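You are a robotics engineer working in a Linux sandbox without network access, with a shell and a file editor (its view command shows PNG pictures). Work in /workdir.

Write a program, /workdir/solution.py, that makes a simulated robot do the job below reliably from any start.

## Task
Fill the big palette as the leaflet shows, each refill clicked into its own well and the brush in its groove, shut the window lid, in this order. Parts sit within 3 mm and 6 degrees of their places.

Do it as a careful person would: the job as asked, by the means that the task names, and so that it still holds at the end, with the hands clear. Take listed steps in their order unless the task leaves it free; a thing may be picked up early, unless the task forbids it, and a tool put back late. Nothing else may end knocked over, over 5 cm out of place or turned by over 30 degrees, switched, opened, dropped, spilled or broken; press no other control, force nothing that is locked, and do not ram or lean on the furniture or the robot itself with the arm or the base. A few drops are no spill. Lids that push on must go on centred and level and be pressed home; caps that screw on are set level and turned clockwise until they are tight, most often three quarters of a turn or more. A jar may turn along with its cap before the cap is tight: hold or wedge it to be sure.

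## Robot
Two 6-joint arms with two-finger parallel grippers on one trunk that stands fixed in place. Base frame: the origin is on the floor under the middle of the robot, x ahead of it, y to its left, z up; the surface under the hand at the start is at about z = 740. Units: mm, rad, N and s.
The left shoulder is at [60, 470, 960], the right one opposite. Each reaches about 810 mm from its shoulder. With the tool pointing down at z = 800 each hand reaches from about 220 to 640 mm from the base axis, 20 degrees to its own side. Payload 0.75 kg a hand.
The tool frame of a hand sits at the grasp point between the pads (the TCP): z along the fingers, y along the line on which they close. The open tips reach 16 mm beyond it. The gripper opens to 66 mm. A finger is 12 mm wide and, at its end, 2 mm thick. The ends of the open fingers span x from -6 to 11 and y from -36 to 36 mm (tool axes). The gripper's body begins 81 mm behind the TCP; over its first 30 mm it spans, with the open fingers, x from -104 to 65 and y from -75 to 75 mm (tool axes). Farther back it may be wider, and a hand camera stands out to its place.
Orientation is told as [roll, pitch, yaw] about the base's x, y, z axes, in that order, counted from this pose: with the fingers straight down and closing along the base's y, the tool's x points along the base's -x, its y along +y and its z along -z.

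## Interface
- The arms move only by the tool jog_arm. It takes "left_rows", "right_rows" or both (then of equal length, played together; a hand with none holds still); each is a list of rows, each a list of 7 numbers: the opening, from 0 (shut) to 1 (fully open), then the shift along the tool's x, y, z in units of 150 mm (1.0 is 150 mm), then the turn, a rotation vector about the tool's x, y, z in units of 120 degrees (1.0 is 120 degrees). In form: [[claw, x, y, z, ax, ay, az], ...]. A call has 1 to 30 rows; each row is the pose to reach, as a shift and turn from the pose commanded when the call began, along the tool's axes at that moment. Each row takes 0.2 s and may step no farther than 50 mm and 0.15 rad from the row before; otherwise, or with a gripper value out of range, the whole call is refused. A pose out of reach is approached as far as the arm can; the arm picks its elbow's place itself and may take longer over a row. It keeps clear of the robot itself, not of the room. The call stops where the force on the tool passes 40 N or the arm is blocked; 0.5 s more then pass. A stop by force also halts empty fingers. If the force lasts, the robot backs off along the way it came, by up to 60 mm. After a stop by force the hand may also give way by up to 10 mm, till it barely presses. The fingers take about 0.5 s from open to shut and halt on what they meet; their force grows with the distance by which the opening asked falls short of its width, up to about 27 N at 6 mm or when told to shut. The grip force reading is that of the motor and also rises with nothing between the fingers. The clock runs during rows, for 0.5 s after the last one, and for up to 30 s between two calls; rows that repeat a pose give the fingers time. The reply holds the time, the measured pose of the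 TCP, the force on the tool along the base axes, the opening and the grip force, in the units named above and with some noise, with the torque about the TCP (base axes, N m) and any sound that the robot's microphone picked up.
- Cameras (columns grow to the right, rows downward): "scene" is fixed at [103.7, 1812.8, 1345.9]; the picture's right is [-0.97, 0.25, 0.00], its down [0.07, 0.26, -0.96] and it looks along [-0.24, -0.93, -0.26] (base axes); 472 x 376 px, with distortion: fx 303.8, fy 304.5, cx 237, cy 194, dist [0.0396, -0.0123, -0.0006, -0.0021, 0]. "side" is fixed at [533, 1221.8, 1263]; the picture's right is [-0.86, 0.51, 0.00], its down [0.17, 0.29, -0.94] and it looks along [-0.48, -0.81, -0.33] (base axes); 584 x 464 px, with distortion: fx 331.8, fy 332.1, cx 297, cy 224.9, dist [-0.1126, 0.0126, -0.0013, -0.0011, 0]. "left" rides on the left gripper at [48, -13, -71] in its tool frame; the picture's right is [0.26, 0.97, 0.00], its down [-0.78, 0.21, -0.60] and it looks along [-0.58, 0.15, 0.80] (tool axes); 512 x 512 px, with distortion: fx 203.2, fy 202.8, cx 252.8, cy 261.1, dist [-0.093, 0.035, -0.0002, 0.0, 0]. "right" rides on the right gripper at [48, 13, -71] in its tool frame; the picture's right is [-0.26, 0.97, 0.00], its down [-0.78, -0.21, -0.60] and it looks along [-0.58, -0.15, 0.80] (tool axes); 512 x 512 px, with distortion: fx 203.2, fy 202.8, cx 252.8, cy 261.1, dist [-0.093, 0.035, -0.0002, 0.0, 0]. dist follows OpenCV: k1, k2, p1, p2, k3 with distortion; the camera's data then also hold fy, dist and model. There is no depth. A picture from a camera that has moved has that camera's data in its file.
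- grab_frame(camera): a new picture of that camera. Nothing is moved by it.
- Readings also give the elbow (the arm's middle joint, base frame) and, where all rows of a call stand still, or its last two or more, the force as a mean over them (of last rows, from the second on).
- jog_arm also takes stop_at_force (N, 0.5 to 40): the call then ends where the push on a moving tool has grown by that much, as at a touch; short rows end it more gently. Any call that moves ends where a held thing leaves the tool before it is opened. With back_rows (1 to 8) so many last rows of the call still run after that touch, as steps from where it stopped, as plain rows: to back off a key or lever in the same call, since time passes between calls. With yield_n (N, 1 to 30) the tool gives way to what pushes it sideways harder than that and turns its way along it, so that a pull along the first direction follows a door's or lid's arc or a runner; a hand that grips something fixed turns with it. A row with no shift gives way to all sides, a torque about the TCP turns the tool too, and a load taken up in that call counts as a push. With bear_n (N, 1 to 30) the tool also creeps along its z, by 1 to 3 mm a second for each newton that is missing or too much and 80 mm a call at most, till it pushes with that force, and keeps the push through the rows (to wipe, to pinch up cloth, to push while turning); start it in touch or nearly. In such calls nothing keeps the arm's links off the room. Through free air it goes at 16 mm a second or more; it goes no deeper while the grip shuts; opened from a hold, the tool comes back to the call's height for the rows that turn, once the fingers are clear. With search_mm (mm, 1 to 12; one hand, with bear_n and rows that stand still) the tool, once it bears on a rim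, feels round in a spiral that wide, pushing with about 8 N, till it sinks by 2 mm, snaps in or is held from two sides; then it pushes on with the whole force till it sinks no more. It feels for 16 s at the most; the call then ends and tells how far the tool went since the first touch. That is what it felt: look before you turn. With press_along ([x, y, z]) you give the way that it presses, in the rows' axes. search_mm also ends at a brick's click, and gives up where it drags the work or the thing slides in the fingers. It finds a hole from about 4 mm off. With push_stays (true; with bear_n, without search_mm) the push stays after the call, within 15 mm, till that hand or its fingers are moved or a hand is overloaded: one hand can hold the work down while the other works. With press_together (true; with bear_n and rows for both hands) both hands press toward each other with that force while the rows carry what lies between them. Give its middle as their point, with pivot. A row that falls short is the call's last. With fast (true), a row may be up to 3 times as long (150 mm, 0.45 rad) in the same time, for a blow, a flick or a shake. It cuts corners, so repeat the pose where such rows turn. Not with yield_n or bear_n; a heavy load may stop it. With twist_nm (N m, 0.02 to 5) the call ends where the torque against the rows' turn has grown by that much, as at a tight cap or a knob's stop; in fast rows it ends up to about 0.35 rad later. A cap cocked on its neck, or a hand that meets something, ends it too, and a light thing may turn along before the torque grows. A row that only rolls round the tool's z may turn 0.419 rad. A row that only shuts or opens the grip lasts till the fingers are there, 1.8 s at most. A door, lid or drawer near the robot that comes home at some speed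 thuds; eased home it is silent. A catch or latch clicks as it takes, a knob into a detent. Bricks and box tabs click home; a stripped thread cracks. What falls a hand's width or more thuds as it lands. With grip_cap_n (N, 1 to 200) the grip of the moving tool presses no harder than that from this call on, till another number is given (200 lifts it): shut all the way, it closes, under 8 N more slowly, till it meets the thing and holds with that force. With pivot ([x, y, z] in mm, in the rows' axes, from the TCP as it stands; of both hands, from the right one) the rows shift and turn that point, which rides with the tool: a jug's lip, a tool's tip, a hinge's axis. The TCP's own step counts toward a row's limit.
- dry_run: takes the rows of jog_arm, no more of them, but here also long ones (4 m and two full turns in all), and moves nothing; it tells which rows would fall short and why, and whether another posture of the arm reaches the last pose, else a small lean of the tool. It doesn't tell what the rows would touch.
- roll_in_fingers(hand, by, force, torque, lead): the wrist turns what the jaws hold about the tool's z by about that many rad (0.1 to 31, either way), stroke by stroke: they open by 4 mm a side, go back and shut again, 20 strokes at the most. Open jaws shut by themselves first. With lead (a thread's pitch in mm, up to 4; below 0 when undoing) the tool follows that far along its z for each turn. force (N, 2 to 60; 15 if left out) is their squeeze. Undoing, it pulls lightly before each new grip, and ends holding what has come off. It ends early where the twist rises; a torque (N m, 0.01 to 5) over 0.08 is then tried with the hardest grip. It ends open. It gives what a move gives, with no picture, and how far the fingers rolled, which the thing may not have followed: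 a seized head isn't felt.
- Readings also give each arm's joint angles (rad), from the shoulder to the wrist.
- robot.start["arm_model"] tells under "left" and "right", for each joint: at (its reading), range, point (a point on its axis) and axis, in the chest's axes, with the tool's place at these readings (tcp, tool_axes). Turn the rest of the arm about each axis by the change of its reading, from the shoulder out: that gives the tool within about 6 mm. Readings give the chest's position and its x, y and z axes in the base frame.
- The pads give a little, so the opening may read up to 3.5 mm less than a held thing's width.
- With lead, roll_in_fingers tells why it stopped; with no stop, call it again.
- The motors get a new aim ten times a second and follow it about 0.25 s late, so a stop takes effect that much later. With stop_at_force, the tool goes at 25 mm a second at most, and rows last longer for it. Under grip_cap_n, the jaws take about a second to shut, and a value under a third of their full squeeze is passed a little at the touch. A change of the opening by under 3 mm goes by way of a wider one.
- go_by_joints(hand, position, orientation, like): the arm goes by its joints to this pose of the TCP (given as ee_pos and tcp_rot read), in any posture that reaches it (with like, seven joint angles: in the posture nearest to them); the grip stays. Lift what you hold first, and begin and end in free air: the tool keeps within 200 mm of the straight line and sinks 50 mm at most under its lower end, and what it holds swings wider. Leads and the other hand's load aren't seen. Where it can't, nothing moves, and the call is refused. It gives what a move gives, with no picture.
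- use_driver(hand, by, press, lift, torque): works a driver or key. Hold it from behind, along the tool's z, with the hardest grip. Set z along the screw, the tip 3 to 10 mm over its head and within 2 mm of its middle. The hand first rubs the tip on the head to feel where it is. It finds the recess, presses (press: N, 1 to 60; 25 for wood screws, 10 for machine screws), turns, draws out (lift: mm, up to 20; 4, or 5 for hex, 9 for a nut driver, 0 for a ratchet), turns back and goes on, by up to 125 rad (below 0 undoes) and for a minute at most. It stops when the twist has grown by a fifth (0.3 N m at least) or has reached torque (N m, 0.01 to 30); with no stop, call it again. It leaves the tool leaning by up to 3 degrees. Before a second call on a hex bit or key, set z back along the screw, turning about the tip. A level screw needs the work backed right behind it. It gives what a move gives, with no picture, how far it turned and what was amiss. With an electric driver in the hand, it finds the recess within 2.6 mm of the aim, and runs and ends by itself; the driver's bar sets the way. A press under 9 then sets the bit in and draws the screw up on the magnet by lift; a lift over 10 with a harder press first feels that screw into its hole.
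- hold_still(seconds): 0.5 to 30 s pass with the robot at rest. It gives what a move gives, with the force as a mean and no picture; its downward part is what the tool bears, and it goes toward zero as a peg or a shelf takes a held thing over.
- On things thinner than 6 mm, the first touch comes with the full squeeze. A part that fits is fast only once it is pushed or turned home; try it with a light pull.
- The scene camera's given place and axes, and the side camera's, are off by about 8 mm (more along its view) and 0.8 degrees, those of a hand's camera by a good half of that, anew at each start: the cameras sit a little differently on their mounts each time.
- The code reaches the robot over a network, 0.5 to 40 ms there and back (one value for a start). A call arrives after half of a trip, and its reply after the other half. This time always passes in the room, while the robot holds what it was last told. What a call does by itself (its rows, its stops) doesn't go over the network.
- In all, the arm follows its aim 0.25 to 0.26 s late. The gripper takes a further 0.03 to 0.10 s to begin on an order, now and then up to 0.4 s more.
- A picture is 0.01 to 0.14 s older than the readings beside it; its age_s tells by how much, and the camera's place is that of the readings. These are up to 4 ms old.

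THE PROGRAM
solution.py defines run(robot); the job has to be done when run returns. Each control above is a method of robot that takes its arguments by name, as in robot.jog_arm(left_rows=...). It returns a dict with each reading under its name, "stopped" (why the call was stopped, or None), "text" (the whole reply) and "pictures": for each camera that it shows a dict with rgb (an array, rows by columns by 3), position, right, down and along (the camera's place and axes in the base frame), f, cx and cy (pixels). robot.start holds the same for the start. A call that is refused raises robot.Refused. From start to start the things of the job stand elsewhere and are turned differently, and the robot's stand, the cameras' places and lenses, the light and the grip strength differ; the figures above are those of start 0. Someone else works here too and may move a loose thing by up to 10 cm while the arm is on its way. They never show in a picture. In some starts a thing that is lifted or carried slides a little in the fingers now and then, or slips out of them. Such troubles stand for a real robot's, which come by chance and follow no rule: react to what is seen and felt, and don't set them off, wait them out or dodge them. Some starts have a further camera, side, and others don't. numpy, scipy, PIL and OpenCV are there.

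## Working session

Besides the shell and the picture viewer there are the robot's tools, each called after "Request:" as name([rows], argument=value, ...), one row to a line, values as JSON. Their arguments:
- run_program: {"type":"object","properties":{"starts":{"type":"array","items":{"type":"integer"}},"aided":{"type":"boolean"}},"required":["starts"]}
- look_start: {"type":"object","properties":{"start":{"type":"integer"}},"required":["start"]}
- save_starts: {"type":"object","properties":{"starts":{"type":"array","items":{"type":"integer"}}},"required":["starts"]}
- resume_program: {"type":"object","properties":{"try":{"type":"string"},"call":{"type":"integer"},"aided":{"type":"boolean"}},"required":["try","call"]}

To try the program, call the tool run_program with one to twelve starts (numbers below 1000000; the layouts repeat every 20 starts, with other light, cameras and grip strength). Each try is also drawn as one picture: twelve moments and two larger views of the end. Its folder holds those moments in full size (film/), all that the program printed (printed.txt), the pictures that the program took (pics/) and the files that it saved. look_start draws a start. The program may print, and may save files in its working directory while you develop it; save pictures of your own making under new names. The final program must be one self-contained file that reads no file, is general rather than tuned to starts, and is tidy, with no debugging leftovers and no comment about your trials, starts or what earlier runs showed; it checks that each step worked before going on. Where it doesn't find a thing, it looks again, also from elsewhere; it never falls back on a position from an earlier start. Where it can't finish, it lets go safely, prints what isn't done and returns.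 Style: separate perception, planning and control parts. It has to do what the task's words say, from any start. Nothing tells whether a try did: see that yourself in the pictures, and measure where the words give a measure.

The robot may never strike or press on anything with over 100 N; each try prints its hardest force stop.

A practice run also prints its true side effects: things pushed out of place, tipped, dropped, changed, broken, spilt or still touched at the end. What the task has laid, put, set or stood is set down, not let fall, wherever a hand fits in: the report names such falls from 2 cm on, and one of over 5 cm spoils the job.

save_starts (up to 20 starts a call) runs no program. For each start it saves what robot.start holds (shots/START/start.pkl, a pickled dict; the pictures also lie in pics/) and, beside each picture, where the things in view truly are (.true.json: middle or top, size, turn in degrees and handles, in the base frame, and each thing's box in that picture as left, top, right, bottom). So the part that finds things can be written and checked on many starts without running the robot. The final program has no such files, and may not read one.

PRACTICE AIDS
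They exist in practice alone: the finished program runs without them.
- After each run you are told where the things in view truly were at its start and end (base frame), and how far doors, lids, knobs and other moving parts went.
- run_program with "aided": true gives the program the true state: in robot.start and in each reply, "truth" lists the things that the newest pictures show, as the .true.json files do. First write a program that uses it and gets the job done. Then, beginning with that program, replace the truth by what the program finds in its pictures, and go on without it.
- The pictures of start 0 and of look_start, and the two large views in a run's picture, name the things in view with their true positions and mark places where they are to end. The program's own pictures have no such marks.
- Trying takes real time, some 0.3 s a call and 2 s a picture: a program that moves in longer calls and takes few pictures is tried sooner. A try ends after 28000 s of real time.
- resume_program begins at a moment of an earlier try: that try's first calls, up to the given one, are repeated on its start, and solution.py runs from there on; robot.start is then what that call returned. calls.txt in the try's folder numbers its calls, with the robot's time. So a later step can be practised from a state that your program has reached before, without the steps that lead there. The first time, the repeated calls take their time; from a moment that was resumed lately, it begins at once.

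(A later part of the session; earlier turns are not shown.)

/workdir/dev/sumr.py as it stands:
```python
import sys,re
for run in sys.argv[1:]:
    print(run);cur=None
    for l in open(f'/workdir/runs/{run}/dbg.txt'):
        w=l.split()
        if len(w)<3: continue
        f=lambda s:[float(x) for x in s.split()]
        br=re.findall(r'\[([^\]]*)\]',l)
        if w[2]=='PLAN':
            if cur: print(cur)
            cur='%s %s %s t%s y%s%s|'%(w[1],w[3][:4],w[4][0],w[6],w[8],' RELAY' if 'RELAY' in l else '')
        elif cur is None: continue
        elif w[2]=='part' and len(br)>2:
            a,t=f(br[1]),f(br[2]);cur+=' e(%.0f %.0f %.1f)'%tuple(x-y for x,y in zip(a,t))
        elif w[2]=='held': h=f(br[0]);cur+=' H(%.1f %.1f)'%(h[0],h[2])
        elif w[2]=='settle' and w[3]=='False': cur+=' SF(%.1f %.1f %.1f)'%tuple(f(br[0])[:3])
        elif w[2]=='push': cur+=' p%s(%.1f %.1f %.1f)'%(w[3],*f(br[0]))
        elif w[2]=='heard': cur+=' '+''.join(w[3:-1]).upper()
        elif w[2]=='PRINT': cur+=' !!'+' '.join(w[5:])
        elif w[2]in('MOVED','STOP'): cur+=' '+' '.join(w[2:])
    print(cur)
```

Request:
run_program(starts=[100,101,102,103,104,105,107,108,115,117,119,137])

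```text
start 100: the program ran to its end; ended at 580 s after 413 calls; force stops 0; side effects: none; picture: runs/026_start100/film.png
truly, at the start (base frame, mm): pink eye brush middle [375.0, -330.0, 761.0], turned 0.0 degrees; pearl highlighter refill middle [375.0, 172.0, 759.0], turned -90.0 degrees; gold highlighter refill middle [285.0, 105.0, 759.0], turned -90.0 degrees; copper highlighter refill middle [465.0, 172.0, 759.0], turned -90.0 degrees; rose highlighter refill middle [465.0, 105.0, 759.0], turned -90.0 degrees; lilac highlighter refill middle [285.0, 172.0, 759.0], turned -90.0 degrees; bronze highlighter refill middle [375.0, 105.0, 759.0], turned -90.0 degrees; ivory eyeshadow refill middle [375.0, -272.0, 759.0], turned 90.0 degrees; peach eyeshadow refill middle [409.0, -212.0, 759.0], turned 90.0 degrees; cherry eyeshadow refill middle [443.0, -272.0, 759.0], turned 90.0 degrees; plum eyeshadow refill middle [273.0, -212.0, 759.0], turned 90.0 degrees; navy eyeshadow refill middle [307.0, -272.0, 759.0], turned 90.0 degrees; moss eyeshadow refill middle [477.0, -212.0, 759.0], turned 90.0 degrees; charcoal eyeshadow refill middle [341.0, -212.0, 759.0], turned 90.0 degrees; window lid middle [445.0, -60.0, 750.0], turned to 180.0 degrees (shut 0.0, open 180.0); big refill palette middle [307.0, -60.0, 754.0], turned -90.0 degrees
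truly, at the end (base frame, mm): pink eye brush middle [313.0, -61.0, 758.0], turned -92.0 degrees; pearl highlighter refill middle [269.0, 28.0, 758.0], turned -92.0 degrees; gold highlighter refill middle [268.0, -7.0, 758.0], turned -92.0 degrees; copper highlighter refill middle [267.0, -42.0, 758.0], turned -92.0 degrees; rose highlighter refill middle [266.0, -77.0, 758.0], turned -92.0 degrees; lilac highlighter refill middle [265.0, -111.0, 758.0], turned -91.0 degrees; bronze highlighter refill middle [264.0, -146.0, 758.0], turned -93.0 degrees; peach eyeshadow refill middle [351.0, 0.0, 758.0], turned 105.0 degrees; plum eyeshadow refill middle [349.0, -62.0, 758.0], turned 75.0 degrees; navy eyeshadow refill middle [348.0, -92.0, 758.0], turned 77.0 degrees; moss eyeshadow refill middle [347.0, -123.0, 758.0], turned 99.0 degrees; charcoal eyeshadow refill middle [346.0, -153.0, 758.0], turned 76.0 degrees; window lid middle [302.0, -60.0, 766.0], turned to -0.0 degrees (shut 0.0, open 180.0); white wash cloth middle [505.0, -492.0, 759.0]; white tray middle [325.0, -712.0, 757.0], turned -90.0 degrees
truly, parts that move: window lid turns from 0 (shut) to 180 (open) degrees: 180 at the start, -0 to 180 on the way, -0 at the end
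Done: the refills and the brush are in place, and the lid is shut.
calls 413 sim 579.6 real 911 cpu 65 {'grab_frame': 87, 'jog_arm': 693} []

start 101: the program ran to its end; ended at 637 s after 454 calls; force stops 0; side effects: none; picture: runs/026_start101/film.png
truly, at the start (base frame, mm): pink eye brush middle [375.0, -380.0, 761.0], turned 0.0 degrees; pearl highlighter refill middle [375.0, 122.0, 759.0], turned -90.0 degrees; gold highlighter refill middle [285.0, 55.0, 759.0], turned -90.0 degrees; copper highlighter refill middle [465.0, 122.0, 759.0], turned -90.0 degrees; rose highlighter refill middle [465.0, 55.0, 759.0], turned -90.0 degrees; lilac highlighter refill middle [285.0, 122.0, 759.0], turned -90.0 degrees; bronze highlighter refill middle [375.0, 55.0, 759.0], turned -90.0 degrees; ivory eyeshadow refill middle [375.0, -322.0, 759.0], turned 90.0 degrees; peach eyeshadow refill middle [409.0, -262.0, 759.0], turned 90.0 degrees; cherry eyeshadow refill middle [443.0, -322.0, 759.0], turned 90.0 degrees; plum eyeshadow refill middle [273.0, -262.0, 759.0], turned 90.0 degrees; navy eyeshadow refill middle [307.0, -322.0, 759.0], turned 90.0 degrees; moss eyeshadow refill middle [477.0, -262.0, 759.0], turned 90.0 degrees; charcoal eyeshadow refill middle [341.0, -262.0, 759.0], turned 90.0 degrees; window lid middle [445.0, -110.0, 750.0], turned to 180.0 degrees (shut 0.0, open 180.0); big refill palette middle [307.0, -110.0, 754.0], turned -90.0 degrees
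truly, at the end (base frame, mm): pink eye brush middle [316.0, -112.0, 758.0], turned -91.0 degrees; pearl highlighter refill middle [270.0, -24.0, 758.0], turned -91.0 degrees; gold highlighter refill middle [270.0, -58.0, 758.0], turned -91.0 degrees; copper highlighter refill middle [269.0, -93.0, 758.0], turned -91.0 degrees; rose highlighter refill middle [268.0, -128.0, 758.0], turned -91.0 degrees; lilac highlighter refill middle [268.0, -163.0, 758.0], turned -91.0 degrees; bronze highlighter refill middle [267.0, -198.0, 758.0], turned -91.0 degrees; plum eyeshadow refill middle [351.0, -112.0, 758.0], turned 73.0 degrees; navy eyeshadow refill middle [351.0, -143.0, 758.0], turned 78.0 degrees; moss eyeshadow refill middle [350.0, -173.0, 758.0], turned 104.0 degrees; charcoal eyeshadow refill middle [350.0, -204.0, 758.0], turned 79.0 degrees; window lid middle [304.0, -111.0, 766.0], turned to -0.0 degrees (shut 0.0, open 180.0); white wash cloth middle [505.0, -542.0, 759.0]; white tray middle [325.0, -762.0, 757.0], turned -90.0 degrees
truly, parts that move: window lid turns from 0 (shut) to 180 (open) degrees: 180 at the start, -0 to 180 on the way, -0 at the end
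Done: the refills and the brush are in place, and the lid is shut.
calls 454 sim 636.7 real 1001 cpu 70 {'grab_frame': 85, 'jog_arm': 759} []

start 102: the program ran to its end; ended at 606 s after 435 calls; force stops 0; side effects: none; picture: runs/026_start102/film.png
truly, at the start (base frame, mm): pink eye brush middle [375.0, -330.0, 761.0], turned 0.0 degrees; pearl highlighter refill middle [375.0, 172.0, 759.0], turned -90.0 degrees; gold highlighter refill middle [285.0, 105.0, 759.0], turned -90.0 degrees; copper highlighter refill middle [465.0, 172.0, 759.0], turned -90.0 degrees; rose highlighter refill middle [465.0, 105.0, 759.0], turned -90.0 degrees; lilac highlighter refill middle [285.0, 172.0, 759.0], turned -90.0 degrees; bronze highlighter refill middle [375.0, 105.0, 759.0], turned -90.0 degrees; ivory eyeshadow refill middle [375.0, -272.0, 759.0], turned 90.0 degrees; peach eyeshadow refill middle [409.0, -212.0, 759.0], turned 90.0 degrees; cherry eyeshadow refill middle [443.0, -272.0, 759.0], turned 90.0 degrees; plum eyeshadow refill middle [273.0, -212.0, 759.0], turned 90.0 degrees; navy eyeshadow refill middle [307.0, -272.0, 759.0], turned 90.0 degrees; moss eyeshadow refill middle [477.0, -212.0, 759.0], turned 90.0 degrees; charcoal eyeshadow refill middle [341.0, -212.0, 759.0], turned 90.0 degrees; window lid middle [445.0, -60.0, 750.0], turned to 180.0 degrees (shut 0.0, open 180.0); big refill palette middle [307.0, -60.0, 754.0], turned -90.0 degrees
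truly, at the end (base frame, mm): pink eye brush middle [311.0, -60.0, 758.0], turned -94.0 degrees; pearl highlighter refill middle [269.0, 30.0, 758.0], turned -93.0 degrees; gold highlighter refill middle [267.0, -5.0, 758.0], turned -93.0 degrees; copper highlighter refill middle [265.0, -40.0, 758.0], turned -93.0 degrees; rose highlighter refill middle [263.0, -75.0, 758.0], turned -93.0 degrees; lilac highlighter refill middle [261.0, -109.0, 758.0], turned -93.0 degrees; bronze highlighter refill middle [259.0, -144.0, 758.0], turned -93.0 degrees; ivory eyeshadow refill middle [351.0, 30.0, 758.0], turned 100.0 degrees; peach eyeshadow refill middle [350.0, -1.0, 758.0], turned 97.0 degrees; cherry eyeshadow refill middle [348.0, -31.0, 758.0], turned 101.0 degrees; plum eyeshadow refill middle [346.0, -62.0, 758.0], turned 68.0 degrees; navy eyeshadow refill middle [345.0, -92.0, 758.0], turned 72.0 degrees; moss eyeshadow refill middle [343.0, -123.0, 758.0], turned 94.0 degrees; charcoal eyeshadow refill middle [341.0, -153.0, 758.0], turned 72.0 degrees; window lid middle [299.0, -59.0, 766.0], turned to -0.0 degrees (shut 0.0, open 180.0); white wash cloth middle [505.0, -491.0, 759.0]
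truly, parts that move: window lid turns from 0 (shut) to 180 (open) degrees: 180 at the start, -0 to 180 on the way, -0 at the end
Done: the refills and the brush are in place, and the lid is shut.
calls 435 sim 605.9 real 969 cpu 68 {'grab_frame': 86, 'jog_arm': 714} []

start 103: the program ran to its end; ended at 600 s after 423 calls; force stops 0; side effects: none; picture: runs/026_start103/film.png
truly, at the start (base frame, mm): pink eye brush middle [375.0, -330.0, 761.0], turned 0.0 degrees; pearl highlighter refill middle [375.0, 172.0, 759.0], turned -90.0 degrees; gold highlighter refill middle [285.0, 105.0, 759.0], turned -90.0 degrees; copper highlighter refill middle [465.0, 172.0, 759.0], turned -90.0 degrees; rose highlighter refill middle [465.0, 105.0, 759.0], turned -90.0 degrees; lilac highlighter refill middle [285.0, 172.0, 759.0], turned -90.0 degrees; bronze highlighter refill middle [375.0, 105.0, 759.0], turned -90.0 degrees; ivory eyeshadow refill middle [375.0, -272.0, 759.0], turned 90.0 degrees; peach eyeshadow refill middle [409.0, -212.0, 759.0], turned 90.0 degrees; cherry eyeshadow refill middle [443.0, -272.0, 759.0], turned 90.0 degrees; plum eyeshadow refill middle [273.0, -212.0, 759.0], turned 90.0 degrees; navy eyeshadow refill middle [307.0, -272.0, 759.0], turned 90.0 degrees; moss eyeshadow refill middle [477.0, -212.0, 759.0], turned 90.0 degrees; charcoal eyeshadow refill middle [341.0, -212.0, 759.0], turned 90.0 degrees; window lid middle [445.0, -60.0, 750.0], turned to 180.0 degrees (shut 0.0, open 180.0); white wash cloth middle [505.0, -492.0, 759.0]
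truly, at the end (base frame, mm): pink eye brush middle [316.0, -60.0, 758.0], turned -91.0 degrees; pearl highlighter refill middle [271.0, 28.0, 758.0], turned -91.0 degrees; gold highlighter refill middle [270.0, -7.0, 758.0], turned -92.0 degrees; copper highlighter refill middle [269.0, -41.0, 758.0], turned -91.0 degrees; rose highlighter refill middle [269.0, -76.0, 758.0], turned -91.0 degrees; lilac highlighter refill middle [268.0, -111.0, 758.0], turned -91.0 degrees; bronze highlighter refill middle [267.0, -146.0, 758.0], turned -91.0 degrees; ivory eyeshadow refill middle [353.0, 31.0, 758.0], turned 107.0 degrees; cherry eyeshadow refill middle [352.0, -30.0, 758.0], turned 102.0 degrees; plum eyeshadow refill middle [352.0, -60.0, 758.0], turned 72.0 degrees; navy eyeshadow refill middle [351.0, -91.0, 758.0], turned 103.0 degrees; moss eyeshadow refill middle [350.0, -122.0, 758.0], turned 100.0 degrees; charcoal eyeshadow refill middle [350.0, -152.0, 758.0], turned 96.0 degrees; window lid middle [304.0, -60.0, 766.0], turned to -0.0 degrees (shut 0.0, open 180.0); white wash cloth middle [505.0, -492.0, 759.0]; white tray middle [325.0, -712.0, 757.0], turned -90.0 degrees
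truly, parts that move: window lid turns from 0 (shut) to 180 (open) degrees: 180 at the start, -0 to 180 on the way, -0 at the end
Done: the refills and the brush are in place, and the lid is shut.
calls 423 sim 599.5 real 991 cpu 71 {'grab_frame': 91, 'jog_arm': 735} []

start 104: the program ran to its end; ended at 616 s after 439 calls; force stops 0; side effects: none; picture: runs/026_start104/film.png
truly, at the start (base frame, mm): pink eye brush middle [375.0, -380.0, 761.0], turned 0.0 degrees; pearl highlighter refill middle [375.0, 122.0, 759.0], turned -90.0 degrees; gold highlighter refill middle [285.0, 55.0, 759.0], turned -90.0 degrees; copper highlighter refill middle [465.0, 122.0, 759.0], turned -90.0 degrees; rose highlighter refill middle [465.0, 55.0, 759.0], turned -90.0 degrees; lilac highlighter refill middle [285.0, 122.0, 759.0], turned -90.0 degrees; bronze highlighter refill middle [375.0, 55.0, 759.0], turned -90.0 degrees; ivory eyeshadow refill middle [375.0, -322.0, 759.0], turned 90.0 degrees; peach eyeshadow refill middle [409.0, -262.0, 759.0], turned 90.0 degrees; cherry eyeshadow refill middle [443.0, -322.0, 759.0], turned 90.0 degrees; plum eyeshadow refill middle [273.0, -262.0, 759.0], turned 90.0 degrees; navy eyeshadow refill middle [307.0, -322.0, 759.0], turned 90.0 degrees; moss eyeshadow refill middle [477.0, -262.0, 759.0], turned 90.0 degrees; charcoal eyeshadow refill middle [341.0, -262.0, 759.0], turned 90.0 degrees; window lid middle [445.0, -110.0, 750.0], turned to 180.0 degrees (shut 0.0, open 180.0); big refill palette middle [307.0, -110.0, 754.0], turned -90.0 degrees
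truly, at the end (base frame, mm): pink eye brush middle [315.0, -111.0, 758.0], turned -91.0 degrees; pearl highlighter refill middle [269.0, -24.0, 758.0], turned -91.0 degrees; gold highlighter refill middle [268.0, -58.0, 758.0], turned -91.0 degrees; copper highlighter refill middle [268.0, -93.0, 758.0], turned -91.0 degrees; rose highlighter refill middle [268.0, -128.0, 758.0], turned -91.0 degrees; lilac highlighter refill middle [267.0, -163.0, 758.0], turned -90.0 degrees; bronze highlighter refill middle [267.0, -198.0, 758.0], turned -91.0 degrees; peach eyeshadow refill middle [351.0, -50.0, 758.0], turned 99.0 degrees; cherry eyeshadow refill middle [351.0, -81.0, 758.0], turned 103.0 degrees; plum eyeshadow refill middle [350.0, -112.0, 758.0], turned 99.0 degrees; navy eyeshadow refill middle [350.0, -142.0, 758.0], turned 103.0 degrees; moss eyeshadow refill middle [350.0, -173.0, 758.0], turned 101.0 degrees; charcoal eyeshadow refill middle [349.0, -203.0, 758.0], turned 103.0 degrees; window lid middle [303.0, -111.0, 766.0], turned to -0.0 degrees (shut 0.0, open 180.0); white wash cloth middle [505.0, -542.0, 759.0]; white tray middle [325.0, -762.0, 757.0], turned -90.0 degrees
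truly, parts that move: window lid turns from 0 (shut) to 180 (open) degrees: 180 at the start, -0 to 180 on the way, -0 at the end
Done: the refills and the brush are in place, and the lid is shut.
calls 439 sim 615.9 real 968 cpu 65 {'grab_frame': 84, 'jog_arm': 741} []

start 105: the program ran to its end; ended at 663 s after 465 calls; force stops 0; side effects: none; picture: runs/026_start105/film.png
truly, at the start (base frame, mm): pink eye brush middle [425.0, -330.0, 761.0], turned 0.0 degrees; pearl highlighter refill middle [425.0, 172.0, 759.0], turned -90.0 degrees; gold highlighter refill middle [335.0, 105.0, 759.0], turned -90.0 degrees; copper highlighter refill middle [515.0, 172.0, 759.0], turned -90.0 degrees; rose highlighter refill middle [515.0, 105.0, 759.0], turned -90.0 degrees; lilac highlighter refill middle [335.0, 172.0, 759.0], turned -90.0 degrees; bronze highlighter refill middle [425.0, 105.0, 759.0], turned -90.0 degrees; ivory eyeshadow refill middle [425.0, -272.0, 759.0], turned 90.0 degrees; peach eyeshadow refill middle [459.0, -212.0, 759.0], turned 90.0 degrees; cherry eyeshadow refill middle [493.0, -272.0, 759.0], turned 90.0 degrees; plum eyeshadow refill middle [323.0, -212.0, 759.0], turned 90.0 degrees; navy eyeshadow refill middle [357.0, -272.0, 759.0], turned 90.0 degrees; moss eyeshadow refill middle [527.0, -212.0, 759.0], turned 90.0 degrees; charcoal eyeshadow refill middle [391.0, -212.0, 759.0], turned 90.0 degrees; window lid middle [495.0, -60.0, 750.0], turned to 180.0 degrees (shut 0.0, open 180.0); big refill palette middle [357.0, -60.0, 754.0], turned -90.0 degrees
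truly, at the end (base frame, mm): pink eye brush middle [361.0, -63.0, 758.0], turned -92.0 degrees; pearl highlighter refill middle [318.0, 26.0, 758.0], turned -92.0 degrees; gold highlighter refill middle [316.0, -8.0, 758.0], turned -92.0 degrees; copper highlighter refill middle [315.0, -43.0, 758.0], turned -92.0 degrees; rose highlighter refill middle [314.0, -78.0, 758.0], turned -93.0 degrees; lilac highlighter refill middle [312.0, -113.0, 758.0], turned -93.0 degrees; bronze highlighter refill middle [311.0, -148.0, 758.0], turned -92.0 degrees; ivory eyeshadow refill middle [400.0, 28.0, 758.0], turned 107.0 degrees; peach eyeshadow refill middle [399.0, -3.0, 758.0], turned 100.0 degrees; cherry eyeshadow refill middle [398.0, -33.0, 758.0], turned 105.0 degrees; plum eyeshadow refill middle [397.0, -64.0, 758.0], turned 74.0 degrees; navy eyeshadow refill middle [395.0, -94.0, 758.0], turned 104.0 degrees; moss eyeshadow refill middle [394.0, -125.0, 758.0], turned 99.0 degrees; charcoal eyeshadow refill middle [393.0, -156.0, 758.0], turned 99.0 degrees; window lid middle [350.0, -62.0, 766.0], turned to -0.0 degrees (shut 0.0, open 180.0); white wash cloth middle [555.0, -491.0, 759.0]
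truly, parts that move: window lid turns from 0 (shut) to 180 (open) degrees: 180 at the start, -0 to 180 on the way, -0 at the end
Looking again: the brush is not where it should be.
Looking again: the brush is not where it should be.
Looking again: the brush is not where it should be.
Done: the refills and the brush are in place, and the lid is shut.
calls 465 sim 662.9 real 1058 cpu 82 {'grab_frame': 98, 'jog_arm': 776} []

start 107: the program ran to its end; ended at 731 s after 513 calls; force stops 0; side effects: none; picture: runs/026_start107/film.png
truly, at the start (base frame, mm): pink eye brush middle [425.0, -430.0, 761.0], turned 0.0 degrees; pearl highlighter refill middle [425.0, 72.0, 759.0], turned -90.0 degrees; gold highlighter refill middle [335.0, 5.0, 759.0], turned -90.0 degrees; copper highlighter refill middle [515.0, 72.0, 759.0], turned -90.0 degrees; rose highlighter refill middle [515.0, 5.0, 759.0], turned -90.0 degrees; lilac highlighter refill middle [335.0, 72.0, 759.0], turned -90.0 degrees; bronze highlighter refill middle [425.0, 5.0, 759.0], turned -90.0 degrees; ivory eyeshadow refill middle [425.0, -372.0, 759.0], turned 90.0 degrees; peach eyeshadow refill middle [459.0, -312.0, 759.0], turned 90.0 degrees; cherry eyeshadow refill middle [493.0, -372.0, 759.0], turned 90.0 degrees; plum eyeshadow refill middle [323.0, -312.0, 759.0], turned 90.0 degrees; navy eyeshadow refill middle [357.0, -372.0, 759.0], turned 90.0 degrees; moss eyeshadow refill middle [527.0, -312.0, 759.0], turned 90.0 degrees; charcoal eyeshadow refill middle [391.0, -312.0, 759.0], turned 90.0 degrees; window lid middle [495.0, -160.0, 750.0], turned to 180.0 degrees (shut 0.0, open 180.0); big refill palette middle [357.0, -160.0, 754.0], turned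 -90.0 degrees
truly, at the end (base frame, mm): pink eye brush middle [373.0, -160.0, 758.0], turned -90.0 degrees; pearl highlighter refill middle [325.0, -74.0, 758.0], turned -90.0 degrees; gold highlighter refill middle [325.0, -109.0, 758.0], turned -90.0 degrees; copper highlighter refill middle [325.0, -144.0, 758.0], turned -90.0 degrees; rose highlighter refill middle [326.0, -178.0, 758.0], turned -90.0 degrees; lilac highlighter refill middle [326.0, -213.0, 758.0], turned -90.0 degrees; bronze highlighter refill middle [326.0, -248.0, 758.0], turned -89.0 degrees; ivory eyeshadow refill middle [408.0, -69.0, 758.0], turned 106.0 degrees; peach eyeshadow refill middle [408.0, -99.0, 758.0], turned 99.0 degrees; cherry eyeshadow refill middle [408.0, -130.0, 758.0], turned 101.0 degrees; plum eyeshadow refill middle [408.0, -161.0, 758.0], turned 102.0 degrees; navy eyeshadow refill middle [408.0, -191.0, 758.0], turned 104.0 degrees; moss eyeshadow refill middle [408.0, -222.0, 758.0], turned 100.0 degrees; charcoal eyeshadow refill middle [409.0, -252.0, 758.0], turned 103.0 degrees; window lid middle [361.0, -161.0, 766.0], turned to -0.0 degrees (shut 0.0, open 180.0); white wash cloth middle [555.0, -592.0, 759.0]
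truly, parts that move: window lid turns from 0 (shut) to 180 (open) degrees: 180 at the start, -0 to 180 on the way, -0 at the end
Looking again: the highlighter does not lie in its place.
Done: the refills and the brush are in place, and the lid is shut.
calls 513 sim 730.7 real 1109 cpu 77 {'grab_frame': 104, 'jog_arm': 837} []

start 108: the program ran to its end; ended at 612 s after 418 calls; force stops 0; side effects: none; picture: runs/026_start108/film.png
truly, at the start (base frame, mm): pink eye brush middle [375.0, -430.0, 761.0], turned 0.0 degrees; pearl highlighter refill middle [375.0, 72.0, 759.0], turned -90.0 degrees; gold highlighter refill middle [285.0, 5.0, 759.0], turned -90.0 degrees; copper highlighter refill middle [465.0, 72.0, 759.0], turned -90.0 degrees; rose highlighter refill middle [465.0, 5.0, 759.0], turned -90.0 degrees; lilac highlighter refill middle [285.0, 72.0, 759.0], turned -90.0 degrees; bronze highlighter refill middle [375.0, 5.0, 759.0], turned -90.0 degrees; ivory eyeshadow refill middle [375.0, -372.0, 759.0], turned 90.0 degrees; peach eyeshadow refill middle [409.0, -312.0, 759.0], turned 90.0 degrees; cherry eyeshadow refill middle [443.0, -372.0, 759.0], turned 90.0 degrees; plum eyeshadow refill middle [273.0, -312.0, 759.0], turned 90.0 degrees; navy eyeshadow refill middle [307.0, -372.0, 759.0], turned 90.0 degrees; moss eyeshadow refill middle [477.0, -312.0, 759.0], turned 90.0 degrees; charcoal eyeshadow refill middle [341.0, -312.0, 759.0], turned 90.0 degrees; window lid middle [445.0, -160.0, 750.0], turned to 180.0 degrees (shut 0.0, open 180.0); big refill palette middle [307.0, -160.0, 754.0], turned -90.0 degrees
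truly, at the end (base frame, mm): pink eye brush middle [317.0, -160.0, 758.0], turned -90.0 degrees; pearl highlighter refill middle [270.0, -73.0, 758.0], turned -90.0 degrees; gold highlighter refill middle [269.0, -107.0, 758.0], turned -90.0 degrees; copper highlighter refill middle [269.0, -142.0, 758.0], turned -90.0 degrees; rose highlighter refill middle [269.0, -177.0, 758.0], turned -90.0 degrees; lilac highlighter refill middle [269.0, -212.0, 758.0], turned -90.0 degrees; bronze highlighter refill middle [269.0, -247.0, 758.0], turned -90.0 degrees; ivory eyeshadow refill middle [352.0, -68.0, 758.0], turned 77.0 degrees; peach eyeshadow refill middle [352.0, -99.0, 758.0], turned 101.0 degrees; cherry eyeshadow refill middle [352.0, -129.0, 758.0], turned 78.0 degrees; plum eyeshadow refill middle [352.0, -160.0, 758.0], turned 104.0 degrees; navy eyeshadow refill middle [352.0, -191.0, 758.0], turned 78.0 degrees; moss eyeshadow refill middle [351.0, -221.0, 758.0], turned 99.0 degrees; charcoal eyeshadow refill middle [351.0, -252.0, 758.0], turned 76.0 degrees; window lid middle [305.0, -160.0, 766.0], turned to -0.0 degrees (shut 0.0, open 180.0); white wash cloth middle [505.0, -592.0, 759.0]
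truly, parts that move: window lid turns from 0 (shut) to 180 (open) degrees: 180 at the start, -0 to 180 on the way, -0 at the end
Done: the refills and the brush are in place, and the lid is shut.
calls 418 sim 612.2 real 959 cpu 68 {'grab_frame': 89, 'jog_arm': 720} []

start 115: the program ran to its end; ended at 622 s after 412 calls; force stops 0; side effects: none; picture: runs/026_start115/film.png
truly, at the start (base frame, mm): pink eye brush middle [375.0, -430.0, 761.0], turned 0.0 degrees; pearl highlighter refill middle [375.0, 72.0, 759.0], turned -90.0 degrees; gold highlighter refill middle [285.0, 5.0, 759.0], turned -90.0 degrees; copper highlighter refill middle [465.0, 72.0, 759.0], turned -90.0 degrees; rose highlighter refill middle [465.0, 5.0, 759.0], turned -90.0 degrees; lilac highlighter refill middle [285.0, 72.0, 759.0], turned -90.0 degrees; bronze highlighter refill middle [375.0, 5.0, 759.0], turned -90.0 degrees; ivory eyeshadow refill middle [375.0, -372.0, 759.0], turned 90.0 degrees; peach eyeshadow refill middle [409.0, -312.0, 759.0], turned 90.0 degrees; cherry eyeshadow refill middle [443.0, -372.0, 759.0], turned 90.0 degrees; plum eyeshadow refill middle [273.0, -312.0, 759.0], turned 90.0 degrees; navy eyeshadow refill middle [307.0, -372.0, 759.0], turned 90.0 degrees; moss eyeshadow refill middle [477.0, -312.0, 759.0], turned 90.0 degrees; charcoal eyeshadow refill middle [341.0, -312.0, 759.0], turned 90.0 degrees; window lid middle [445.0, -160.0, 750.0], turned to 180.0 degrees (shut 0.0, open 180.0); big refill palette middle [307.0, -160.0, 754.0], turned -90.0 degrees
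truly, at the end (base frame, mm): pink eye brush middle [313.0, -163.0, 758.0], turned -91.0 degrees; pearl highlighter refill middle [267.0, -76.0, 758.0], turned -90.0 degrees; gold highlighter refill middle [267.0, -111.0, 758.0], turned -91.0 degrees; copper highlighter refill middle [266.0, -145.0, 758.0], turned -91.0 degrees; rose highlighter refill middle [266.0, -180.0, 758.0], turned -90.0 degrees; lilac highlighter refill middle [266.0, -215.0, 758.0], turned -91.0 degrees; bronze highlighter refill middle [265.0, -250.0, 758.0], turned -90.0 degrees; ivory eyeshadow refill middle [350.0, -72.0, 758.0], turned 77.0 degrees; peach eyeshadow refill middle [349.0, -102.0, 758.0], turned 102.0 degrees; cherry eyeshadow refill middle [349.0, -133.0, 758.0], turned 77.0 degrees; plum eyeshadow refill middle [349.0, -164.0, 758.0], turned 108.0 degrees; navy eyeshadow refill middle [348.0, -194.0, 758.0], turned 80.0 degrees; moss eyeshadow refill middle [348.0, -225.0, 758.0], turned 77.0 degrees; charcoal eyeshadow refill middle [348.0, -255.0, 758.0], turned 75.0 degrees; window lid middle [302.0, -163.0, 766.0], turned to -0.0 degrees (shut 0.0, open 180.0); white wash cloth middle [505.0, -592.0, 759.0]
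truly, parts that move: window lid turns from 0 (shut) to 180 (open) degrees: 180 at the start, -0 to 180 on the way, -0 at the end
Done: the refills and the brush are in place, and the lid is shut.
calls 412 sim 622.2 real 990 cpu 75 {'grab_frame': 96, 'jog_arm': 724} []

start 117: the program ran to its end; ended at 698 s after 487 calls; force stops 0; side effects: none; picture: runs/026_start117/film.png
truly, at the start (base frame, mm): pink eye brush middle [475.0, -380.0, 761.0], turned 0.0 degrees; pearl highlighter refill middle [475.0, 122.0, 759.0], turned -90.0 degrees; gold highlighter refill middle [385.0, 55.0, 759.0], turned -90.0 degrees; copper highlighter refill middle [565.0, 122.0, 759.0], turned -90.0 degrees; rose highlighter refill middle [565.0, 55.0, 759.0], turned -90.0 degrees; lilac highlighter refill middle [385.0, 122.0, 759.0], turned -90.0 degrees; bronze highlighter refill middle [475.0, 55.0, 759.0], turned -90.0 degrees; ivory eyeshadow refill middle [475.0, -322.0, 759.0], turned 90.0 degrees; peach eyeshadow refill middle [509.0, -262.0, 759.0], turned 90.0 degrees; cherry eyeshadow refill middle [543.0, -322.0, 759.0], turned 90.0 degrees; plum eyeshadow refill middle [373.0, -262.0, 759.0], turned 90.0 degrees; navy eyeshadow refill middle [407.0, -322.0, 759.0], turned 90.0 degrees; moss eyeshadow refill middle [577.0, -262.0, 759.0], turned 90.0 degrees; charcoal eyeshadow refill middle [441.0, -262.0, 759.0], turned 90.0 degrees; window lid middle [545.0, -110.0, 750.0], turned to 180.0 degrees (shut 0.0, open 180.0); big refill palette middle [407.0, -110.0, 754.0], turned -90.0 degrees
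truly, at the end (base frame, mm): pink eye brush middle [414.0, -111.0, 758.0], turned -90.0 degrees; pearl highlighter refill middle [366.0, -24.0, 758.0], turned -90.0 degrees; gold highlighter refill middle [366.0, -59.0, 758.0], turned -90.0 degrees; copper highlighter refill middle [366.0, -93.0, 758.0], turned -90.0 degrees; rose highlighter refill middle [366.0, -128.0, 758.0], turned -89.0 degrees; lilac highlighter refill middle [366.0, -163.0, 758.0], turned -90.0 degrees; bronze highlighter refill middle [366.0, -198.0, 758.0], turned -90.0 degrees; ivory eyeshadow refill middle [449.0, -19.0, 758.0], turned 109.0 degrees; peach eyeshadow refill middle [449.0, -50.0, 758.0], turned 106.0 degrees; cherry eyeshadow refill middle [449.0, -80.0, 758.0], turned 108.0 degrees; plum eyeshadow refill middle [449.0, -111.0, 758.0], turned 107.0 degrees; navy eyeshadow refill middle [449.0, -141.0, 758.0], turned 77.0 degrees; moss eyeshadow refill middle [449.0, -172.0, 758.0], turned 133.0 degrees; charcoal eyeshadow refill middle [448.0, -203.0, 758.0], turned 77.0 degrees; window lid middle [401.0, -111.0, 766.0], turned to -0.0 degrees (shut 0.0, open 180.0); white wash cloth middle [605.0, -542.0, 759.0]
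truly, parts that move: window lid turns from 0 (shut) to 180 (open) degrees: 180 at the start, -0 to 180 on the way, -0 at the end
Done: the refills and the brush are in place, and the lid is shut.
calls 487 sim 698.5 real 1066 cpu 74 {'grab_frame': 95, 'jog_arm': 792} []

start 119: the program ran to its end; ended at 633 s after 456 calls; force stops 0; side effects: none; picture: runs/026_start119/film.png
truly, at the start (base frame, mm): pink eye brush middle [425.0, -330.0, 761.0], turned 0.0 degrees; pearl highlighter refill middle [425.0, 172.0, 759.0], turned -90.0 degrees; gold highlighter refill middle [335.0, 105.0, 759.0], turned -90.0 degrees; copper highlighter refill middle [515.0, 172.0, 759.0], turned -90.0 degrees; rose highlighter refill middle [515.0, 105.0, 759.0], turned -90.0 degrees; lilac highlighter refill middle [335.0, 172.0, 759.0], turned -90.0 degrees; bronze highlighter refill middle [425.0, 105.0, 759.0], turned -90.0 degrees; ivory eyeshadow refill middle [425.0, -272.0, 759.0], turned 90.0 degrees; peach eyeshadow refill middle [459.0, -212.0, 759.0], turned 90.0 degrees; cherry eyeshadow refill middle [493.0, -272.0, 759.0], turned 90.0 degrees; plum eyeshadow refill middle [323.0, -212.0, 759.0], turned 90.0 degrees; navy eyeshadow refill middle [357.0, -272.0, 759.0], turned 90.0 degrees; moss eyeshadow refill middle [527.0, -212.0, 759.0], turned 90.0 degrees; charcoal eyeshadow refill middle [391.0, -212.0, 759.0], turned 90.0 degrees; window lid middle [495.0, -60.0, 750.0], turned to 180.0 degrees (shut 0.0, open 180.0); big refill palette middle [357.0, -60.0, 754.0], turned -90.0 degrees
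truly, at the end (base frame, mm): pink eye brush middle [367.0, -60.0, 758.0], turned -92.0 degrees; pearl highlighter refill middle [322.0, 28.0, 758.0], turned -91.0 degrees; gold highlighter refill middle [321.0, -7.0, 758.0], turned -91.0 degrees; copper highlighter refill middle [320.0, -42.0, 758.0], turned -92.0 degrees; rose highlighter refill middle [320.0, -77.0, 758.0], turned -91.0 degrees; lilac highlighter refill middle [319.0, -112.0, 758.0], turned -91.0 degrees; bronze highlighter refill middle [318.0, -146.0, 758.0], turned -91.0 degrees; peach eyeshadow refill middle [404.0, 0.0, 758.0], turned 98.0 degrees; plum eyeshadow refill middle [403.0, -61.0, 758.0], turned 100.0 degrees; navy eyeshadow refill middle [402.0, -92.0, 758.0], turned 99.0 degrees; moss eyeshadow refill middle [401.0, -122.0, 758.0], turned 101.0 degrees; charcoal eyeshadow refill middle [401.0, -153.0, 758.0], turned 95.0 degrees; window lid middle [355.0, -60.0, 766.0], turned to -0.0 degrees (shut 0.0, open 180.0); white wash cloth middle [555.0, -492.0, 759.0]; white tray middle [375.0, -712.0, 757.0], turned -90.0 degrees
truly, parts that move: window lid turns from 0 (shut) to 180 (open) degrees: 180 at the start, -0 to 180 on the way, -0 at the end
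Done: the refills and the brush are in place, and the lid is shut.
calls 456 sim 633.1 real 1066 cpu 74 {'grab_frame': 94, 'jog_arm': 795} []

start 137: the program ran to its end; ended at 713 s after 493 calls; force stops 0; side effects: none; picture: runs/026_start137/film.png
truly, at the start (base frame, mm): pink eye brush middle [475.0, -380.0, 761.0], turned 0.0 degrees; pearl highlighter refill middle [475.0, 122.0, 759.0], turned -90.0 degrees; gold highlighter refill middle [385.0, 55.0, 759.0], turned -90.0 degrees; copper highlighter refill middle [565.0, 122.0, 759.0], turned -90.0 degrees; rose highlighter refill middle [565.0, 55.0, 759.0], turned -90.0 degrees; lilac highlighter refill middle [385.0, 122.0, 759.0], turned -90.0 degrees; bronze highlighter refill middle [475.0, 55.0, 759.0], turned -90.0 degrees; ivory eyeshadow refill middle [475.0, -322.0, 759.0], turned 90.0 degrees; peach eyeshadow refill middle [509.0, -262.0, 759.0], turned 90.0 degrees; cherry eyeshadow refill middle [543.0, -322.0, 759.0], turned 90.0 degrees; plum eyeshadow refill middle [373.0, -262.0, 759.0], turned 90.0 degrees; navy eyeshadow refill middle [407.0, -322.0, 759.0], turned 90.0 degrees; moss eyeshadow refill middle [577.0, -262.0, 759.0], turned 90.0 degrees; charcoal eyeshadow refill middle [441.0, -262.0, 759.0], turned 90.0 degrees; window lid middle [545.0, -110.0, 750.0], turned to 180.0 degrees (shut 0.0, open 180.0); big refill palette middle [407.0, -110.0, 754.0], turned -90.0 degrees
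truly, at the end (base frame, mm): pink eye brush middle [415.0, -110.0, 758.0], turned -91.0 degrees; pearl highlighter refill middle [370.0, -23.0, 758.0], turned -91.0 degrees; gold highlighter refill middle [369.0, -58.0, 758.0], turned -90.0 degrees; copper highlighter refill middle [369.0, -92.0, 758.0], turned -91.0 degrees; rose highlighter refill middle [369.0, -127.0, 758.0], turned -91.0 degrees; lilac highlighter refill middle [368.0, -162.0, 758.0], turned -90.0 degrees; bronze highlighter refill middle [368.0, -197.0, 758.0], turned -91.0 degrees; peach eyeshadow refill middle [452.0, -49.0, 758.0], turned 103.0 degrees; cherry eyeshadow refill middle [452.0, -80.0, 758.0], turned 107.0 degrees; plum eyeshadow refill middle [451.0, -111.0, 758.0], turned 102.0 degrees; navy eyeshadow refill middle [451.0, -141.0, 758.0], turned 106.0 degrees; moss eyeshadow refill middle [451.0, -172.0, 758.0], turned 130.0 degrees; charcoal eyeshadow refill middle [450.0, -202.0, 758.0], turned 76.0 degrees; window lid middle [404.0, -110.0, 766.0], turned to -0.0 degrees (shut 0.0, open 180.0); white wash cloth middle [605.0, -542.0, 759.0]; white tray middle [425.0, -762.0, 757.0], turned -90.0 degrees
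truly, parts that move: window lid turns from 0 (shut) to 180 (open) degrees: 180 at the start, -0 to 180 on the way, -0 at the end
Done: the refills and the brush are in place, and the lid is shut.
calls 493 sim 713.1 real 1102 cpu 76 {'grab_frame': 98, 'jog_arm': 843} []
```

```bash
cd /workdir && wc -l src/*.py && ls runs | tail -20 && python dev/sumr.py 026_start105 2>&1 | tail -40
```

```text
  137 src/10_geometry.py
   71 src/20_parts.py
  277 src/30_edges.py
  142 src/40_tracker.py
  360 src/50_find.py
   42 src/55_leaflet.py
  173 src/60_plan.py
  199 src/70_arm.py
  496 src/80_job.py
   26 src/90_run.py
 1923 total
023_start48
023_start57
025_start60
025_start64
025_start65
025_start67
025_start75
025_start77
026_start100
026_start101
026_start102
026_start103
026_start104
026_start105
026_start107
026_start108
026_start115
026_start117
026_start119
026_start137
026_start105
37 pear l t5 y-88| H(-0.2 -4.9) SF(1.2 -0.2 0.7) p2(1.0 -0.2 2.3) p2(0.9 -0.0 2.3) p3(0.9 -0.0 2.2) p4(0.9 -0.0 2.2) SNAP p7(-0.9 0.3 1.5)
81 gold l t-15 y92| H(0.5 -2.6) p2(-0.3 1.1 3.1) p2(-0.2 1.0 1.9) p3(-0.6 1.0 0.8) p4(-0.5 0.9 0.5) SNAP p7(0.6 0.1 0.8)
119 copp l t-20 y92| H(-1.9 -3.2) p2(-0.2 1.0 0.7) p2(-0.1 0.6 0.4) SF(1.3 -1.7 2.8) SNAP p7(2.2 0.1 0.7)
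157 rose l t-30 y92| H(-2.2 -3.0) p2(2.7 0.7 2.8) SF(1.1 0.0 0.4) p2(0.0 1.0 1.6) p2(-0.1 1.0 1.6) p3(-0.1 0.9 1.5) p4(-0.4 0.8 1.3) SNAP
195 lila l t-30 y92| H(-1.8 -3.6) p2(-0.2 0.5 1.6) SNAP POP SNAP p7(1.0 -0.5 0.8)
231 bron l t-30 y92| H(-2.3 -3.1) p2(0.1 0.8 0.9) p2(0.2 -0.1 0.7) SNAP p7(-0.7 0.4 1.0)
267 ivor r t-30 y-108| H(-0.7 -3.5) SF(-0.9 -0.8 -0.2) p2(2.8 -1.3 3.5) p2(0.4 -0.2 1.4) SNAP p7(1.5 -2.3 0.9)
321 peac r t-25 y-100| H(-1.4 -3.5) SF(1.0 0.6 -0.3) p2(-0.3 -0.6 0.6) SNAP p7(0.2 -1.7 0.8)
355 cher r t-20 y-104| H(0.4 -3.4) p2(1.5 -2.0 2.8) p2(0.3 0.3 0.8) SNAP p7(-0.8 -2.1 0.5)
399 plum r t-15 y-74| H(-0.6 -4.1) p2(-0.3 -1.0 0.7) p2(-0.1 -0.8 0.5) p3(-0.0 -0.9 0.3) p4(-0.0 -0.9 0.4) SNAP p7(1.1 -2.1 0.1)
432 navy r t-10 y-105| H(-0.3 -3.9) p2(-0.4 -1.5 1.2) p2(0.5 -0.6 0.3) SNAP p7(0.5 -3.0 -0.2)
468 moss r t-15 y-103| H(0.0 -5.1) p2(-0.3 -1.4 2.3) p2(-0.2 -1.2 1.9) p3(-0.2 -1.2 1.9) p4(-0.2 -1.2 1.9) SNAP p7(-0.7 -2.0 0.2)
501 char r t-5 y-100| H(0.7 -4.3) p2(-0.3 -0.5 0.1) SNAP
527 brus r t-5 y4| H(-8.9 -9.3) p2(1.2 -1.9 1.3) p2(-0.6 -0.1 1.3) !!the brush is not where it should be.
562 brus r t-10 y-88| !!the brush is not where it should be.
574 brus r t-10 y-88| !!the brush is not where it should be.
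590 brus r t-10 y-88| CLICK !!refills and the brush are in place, and the lid is shut.
```

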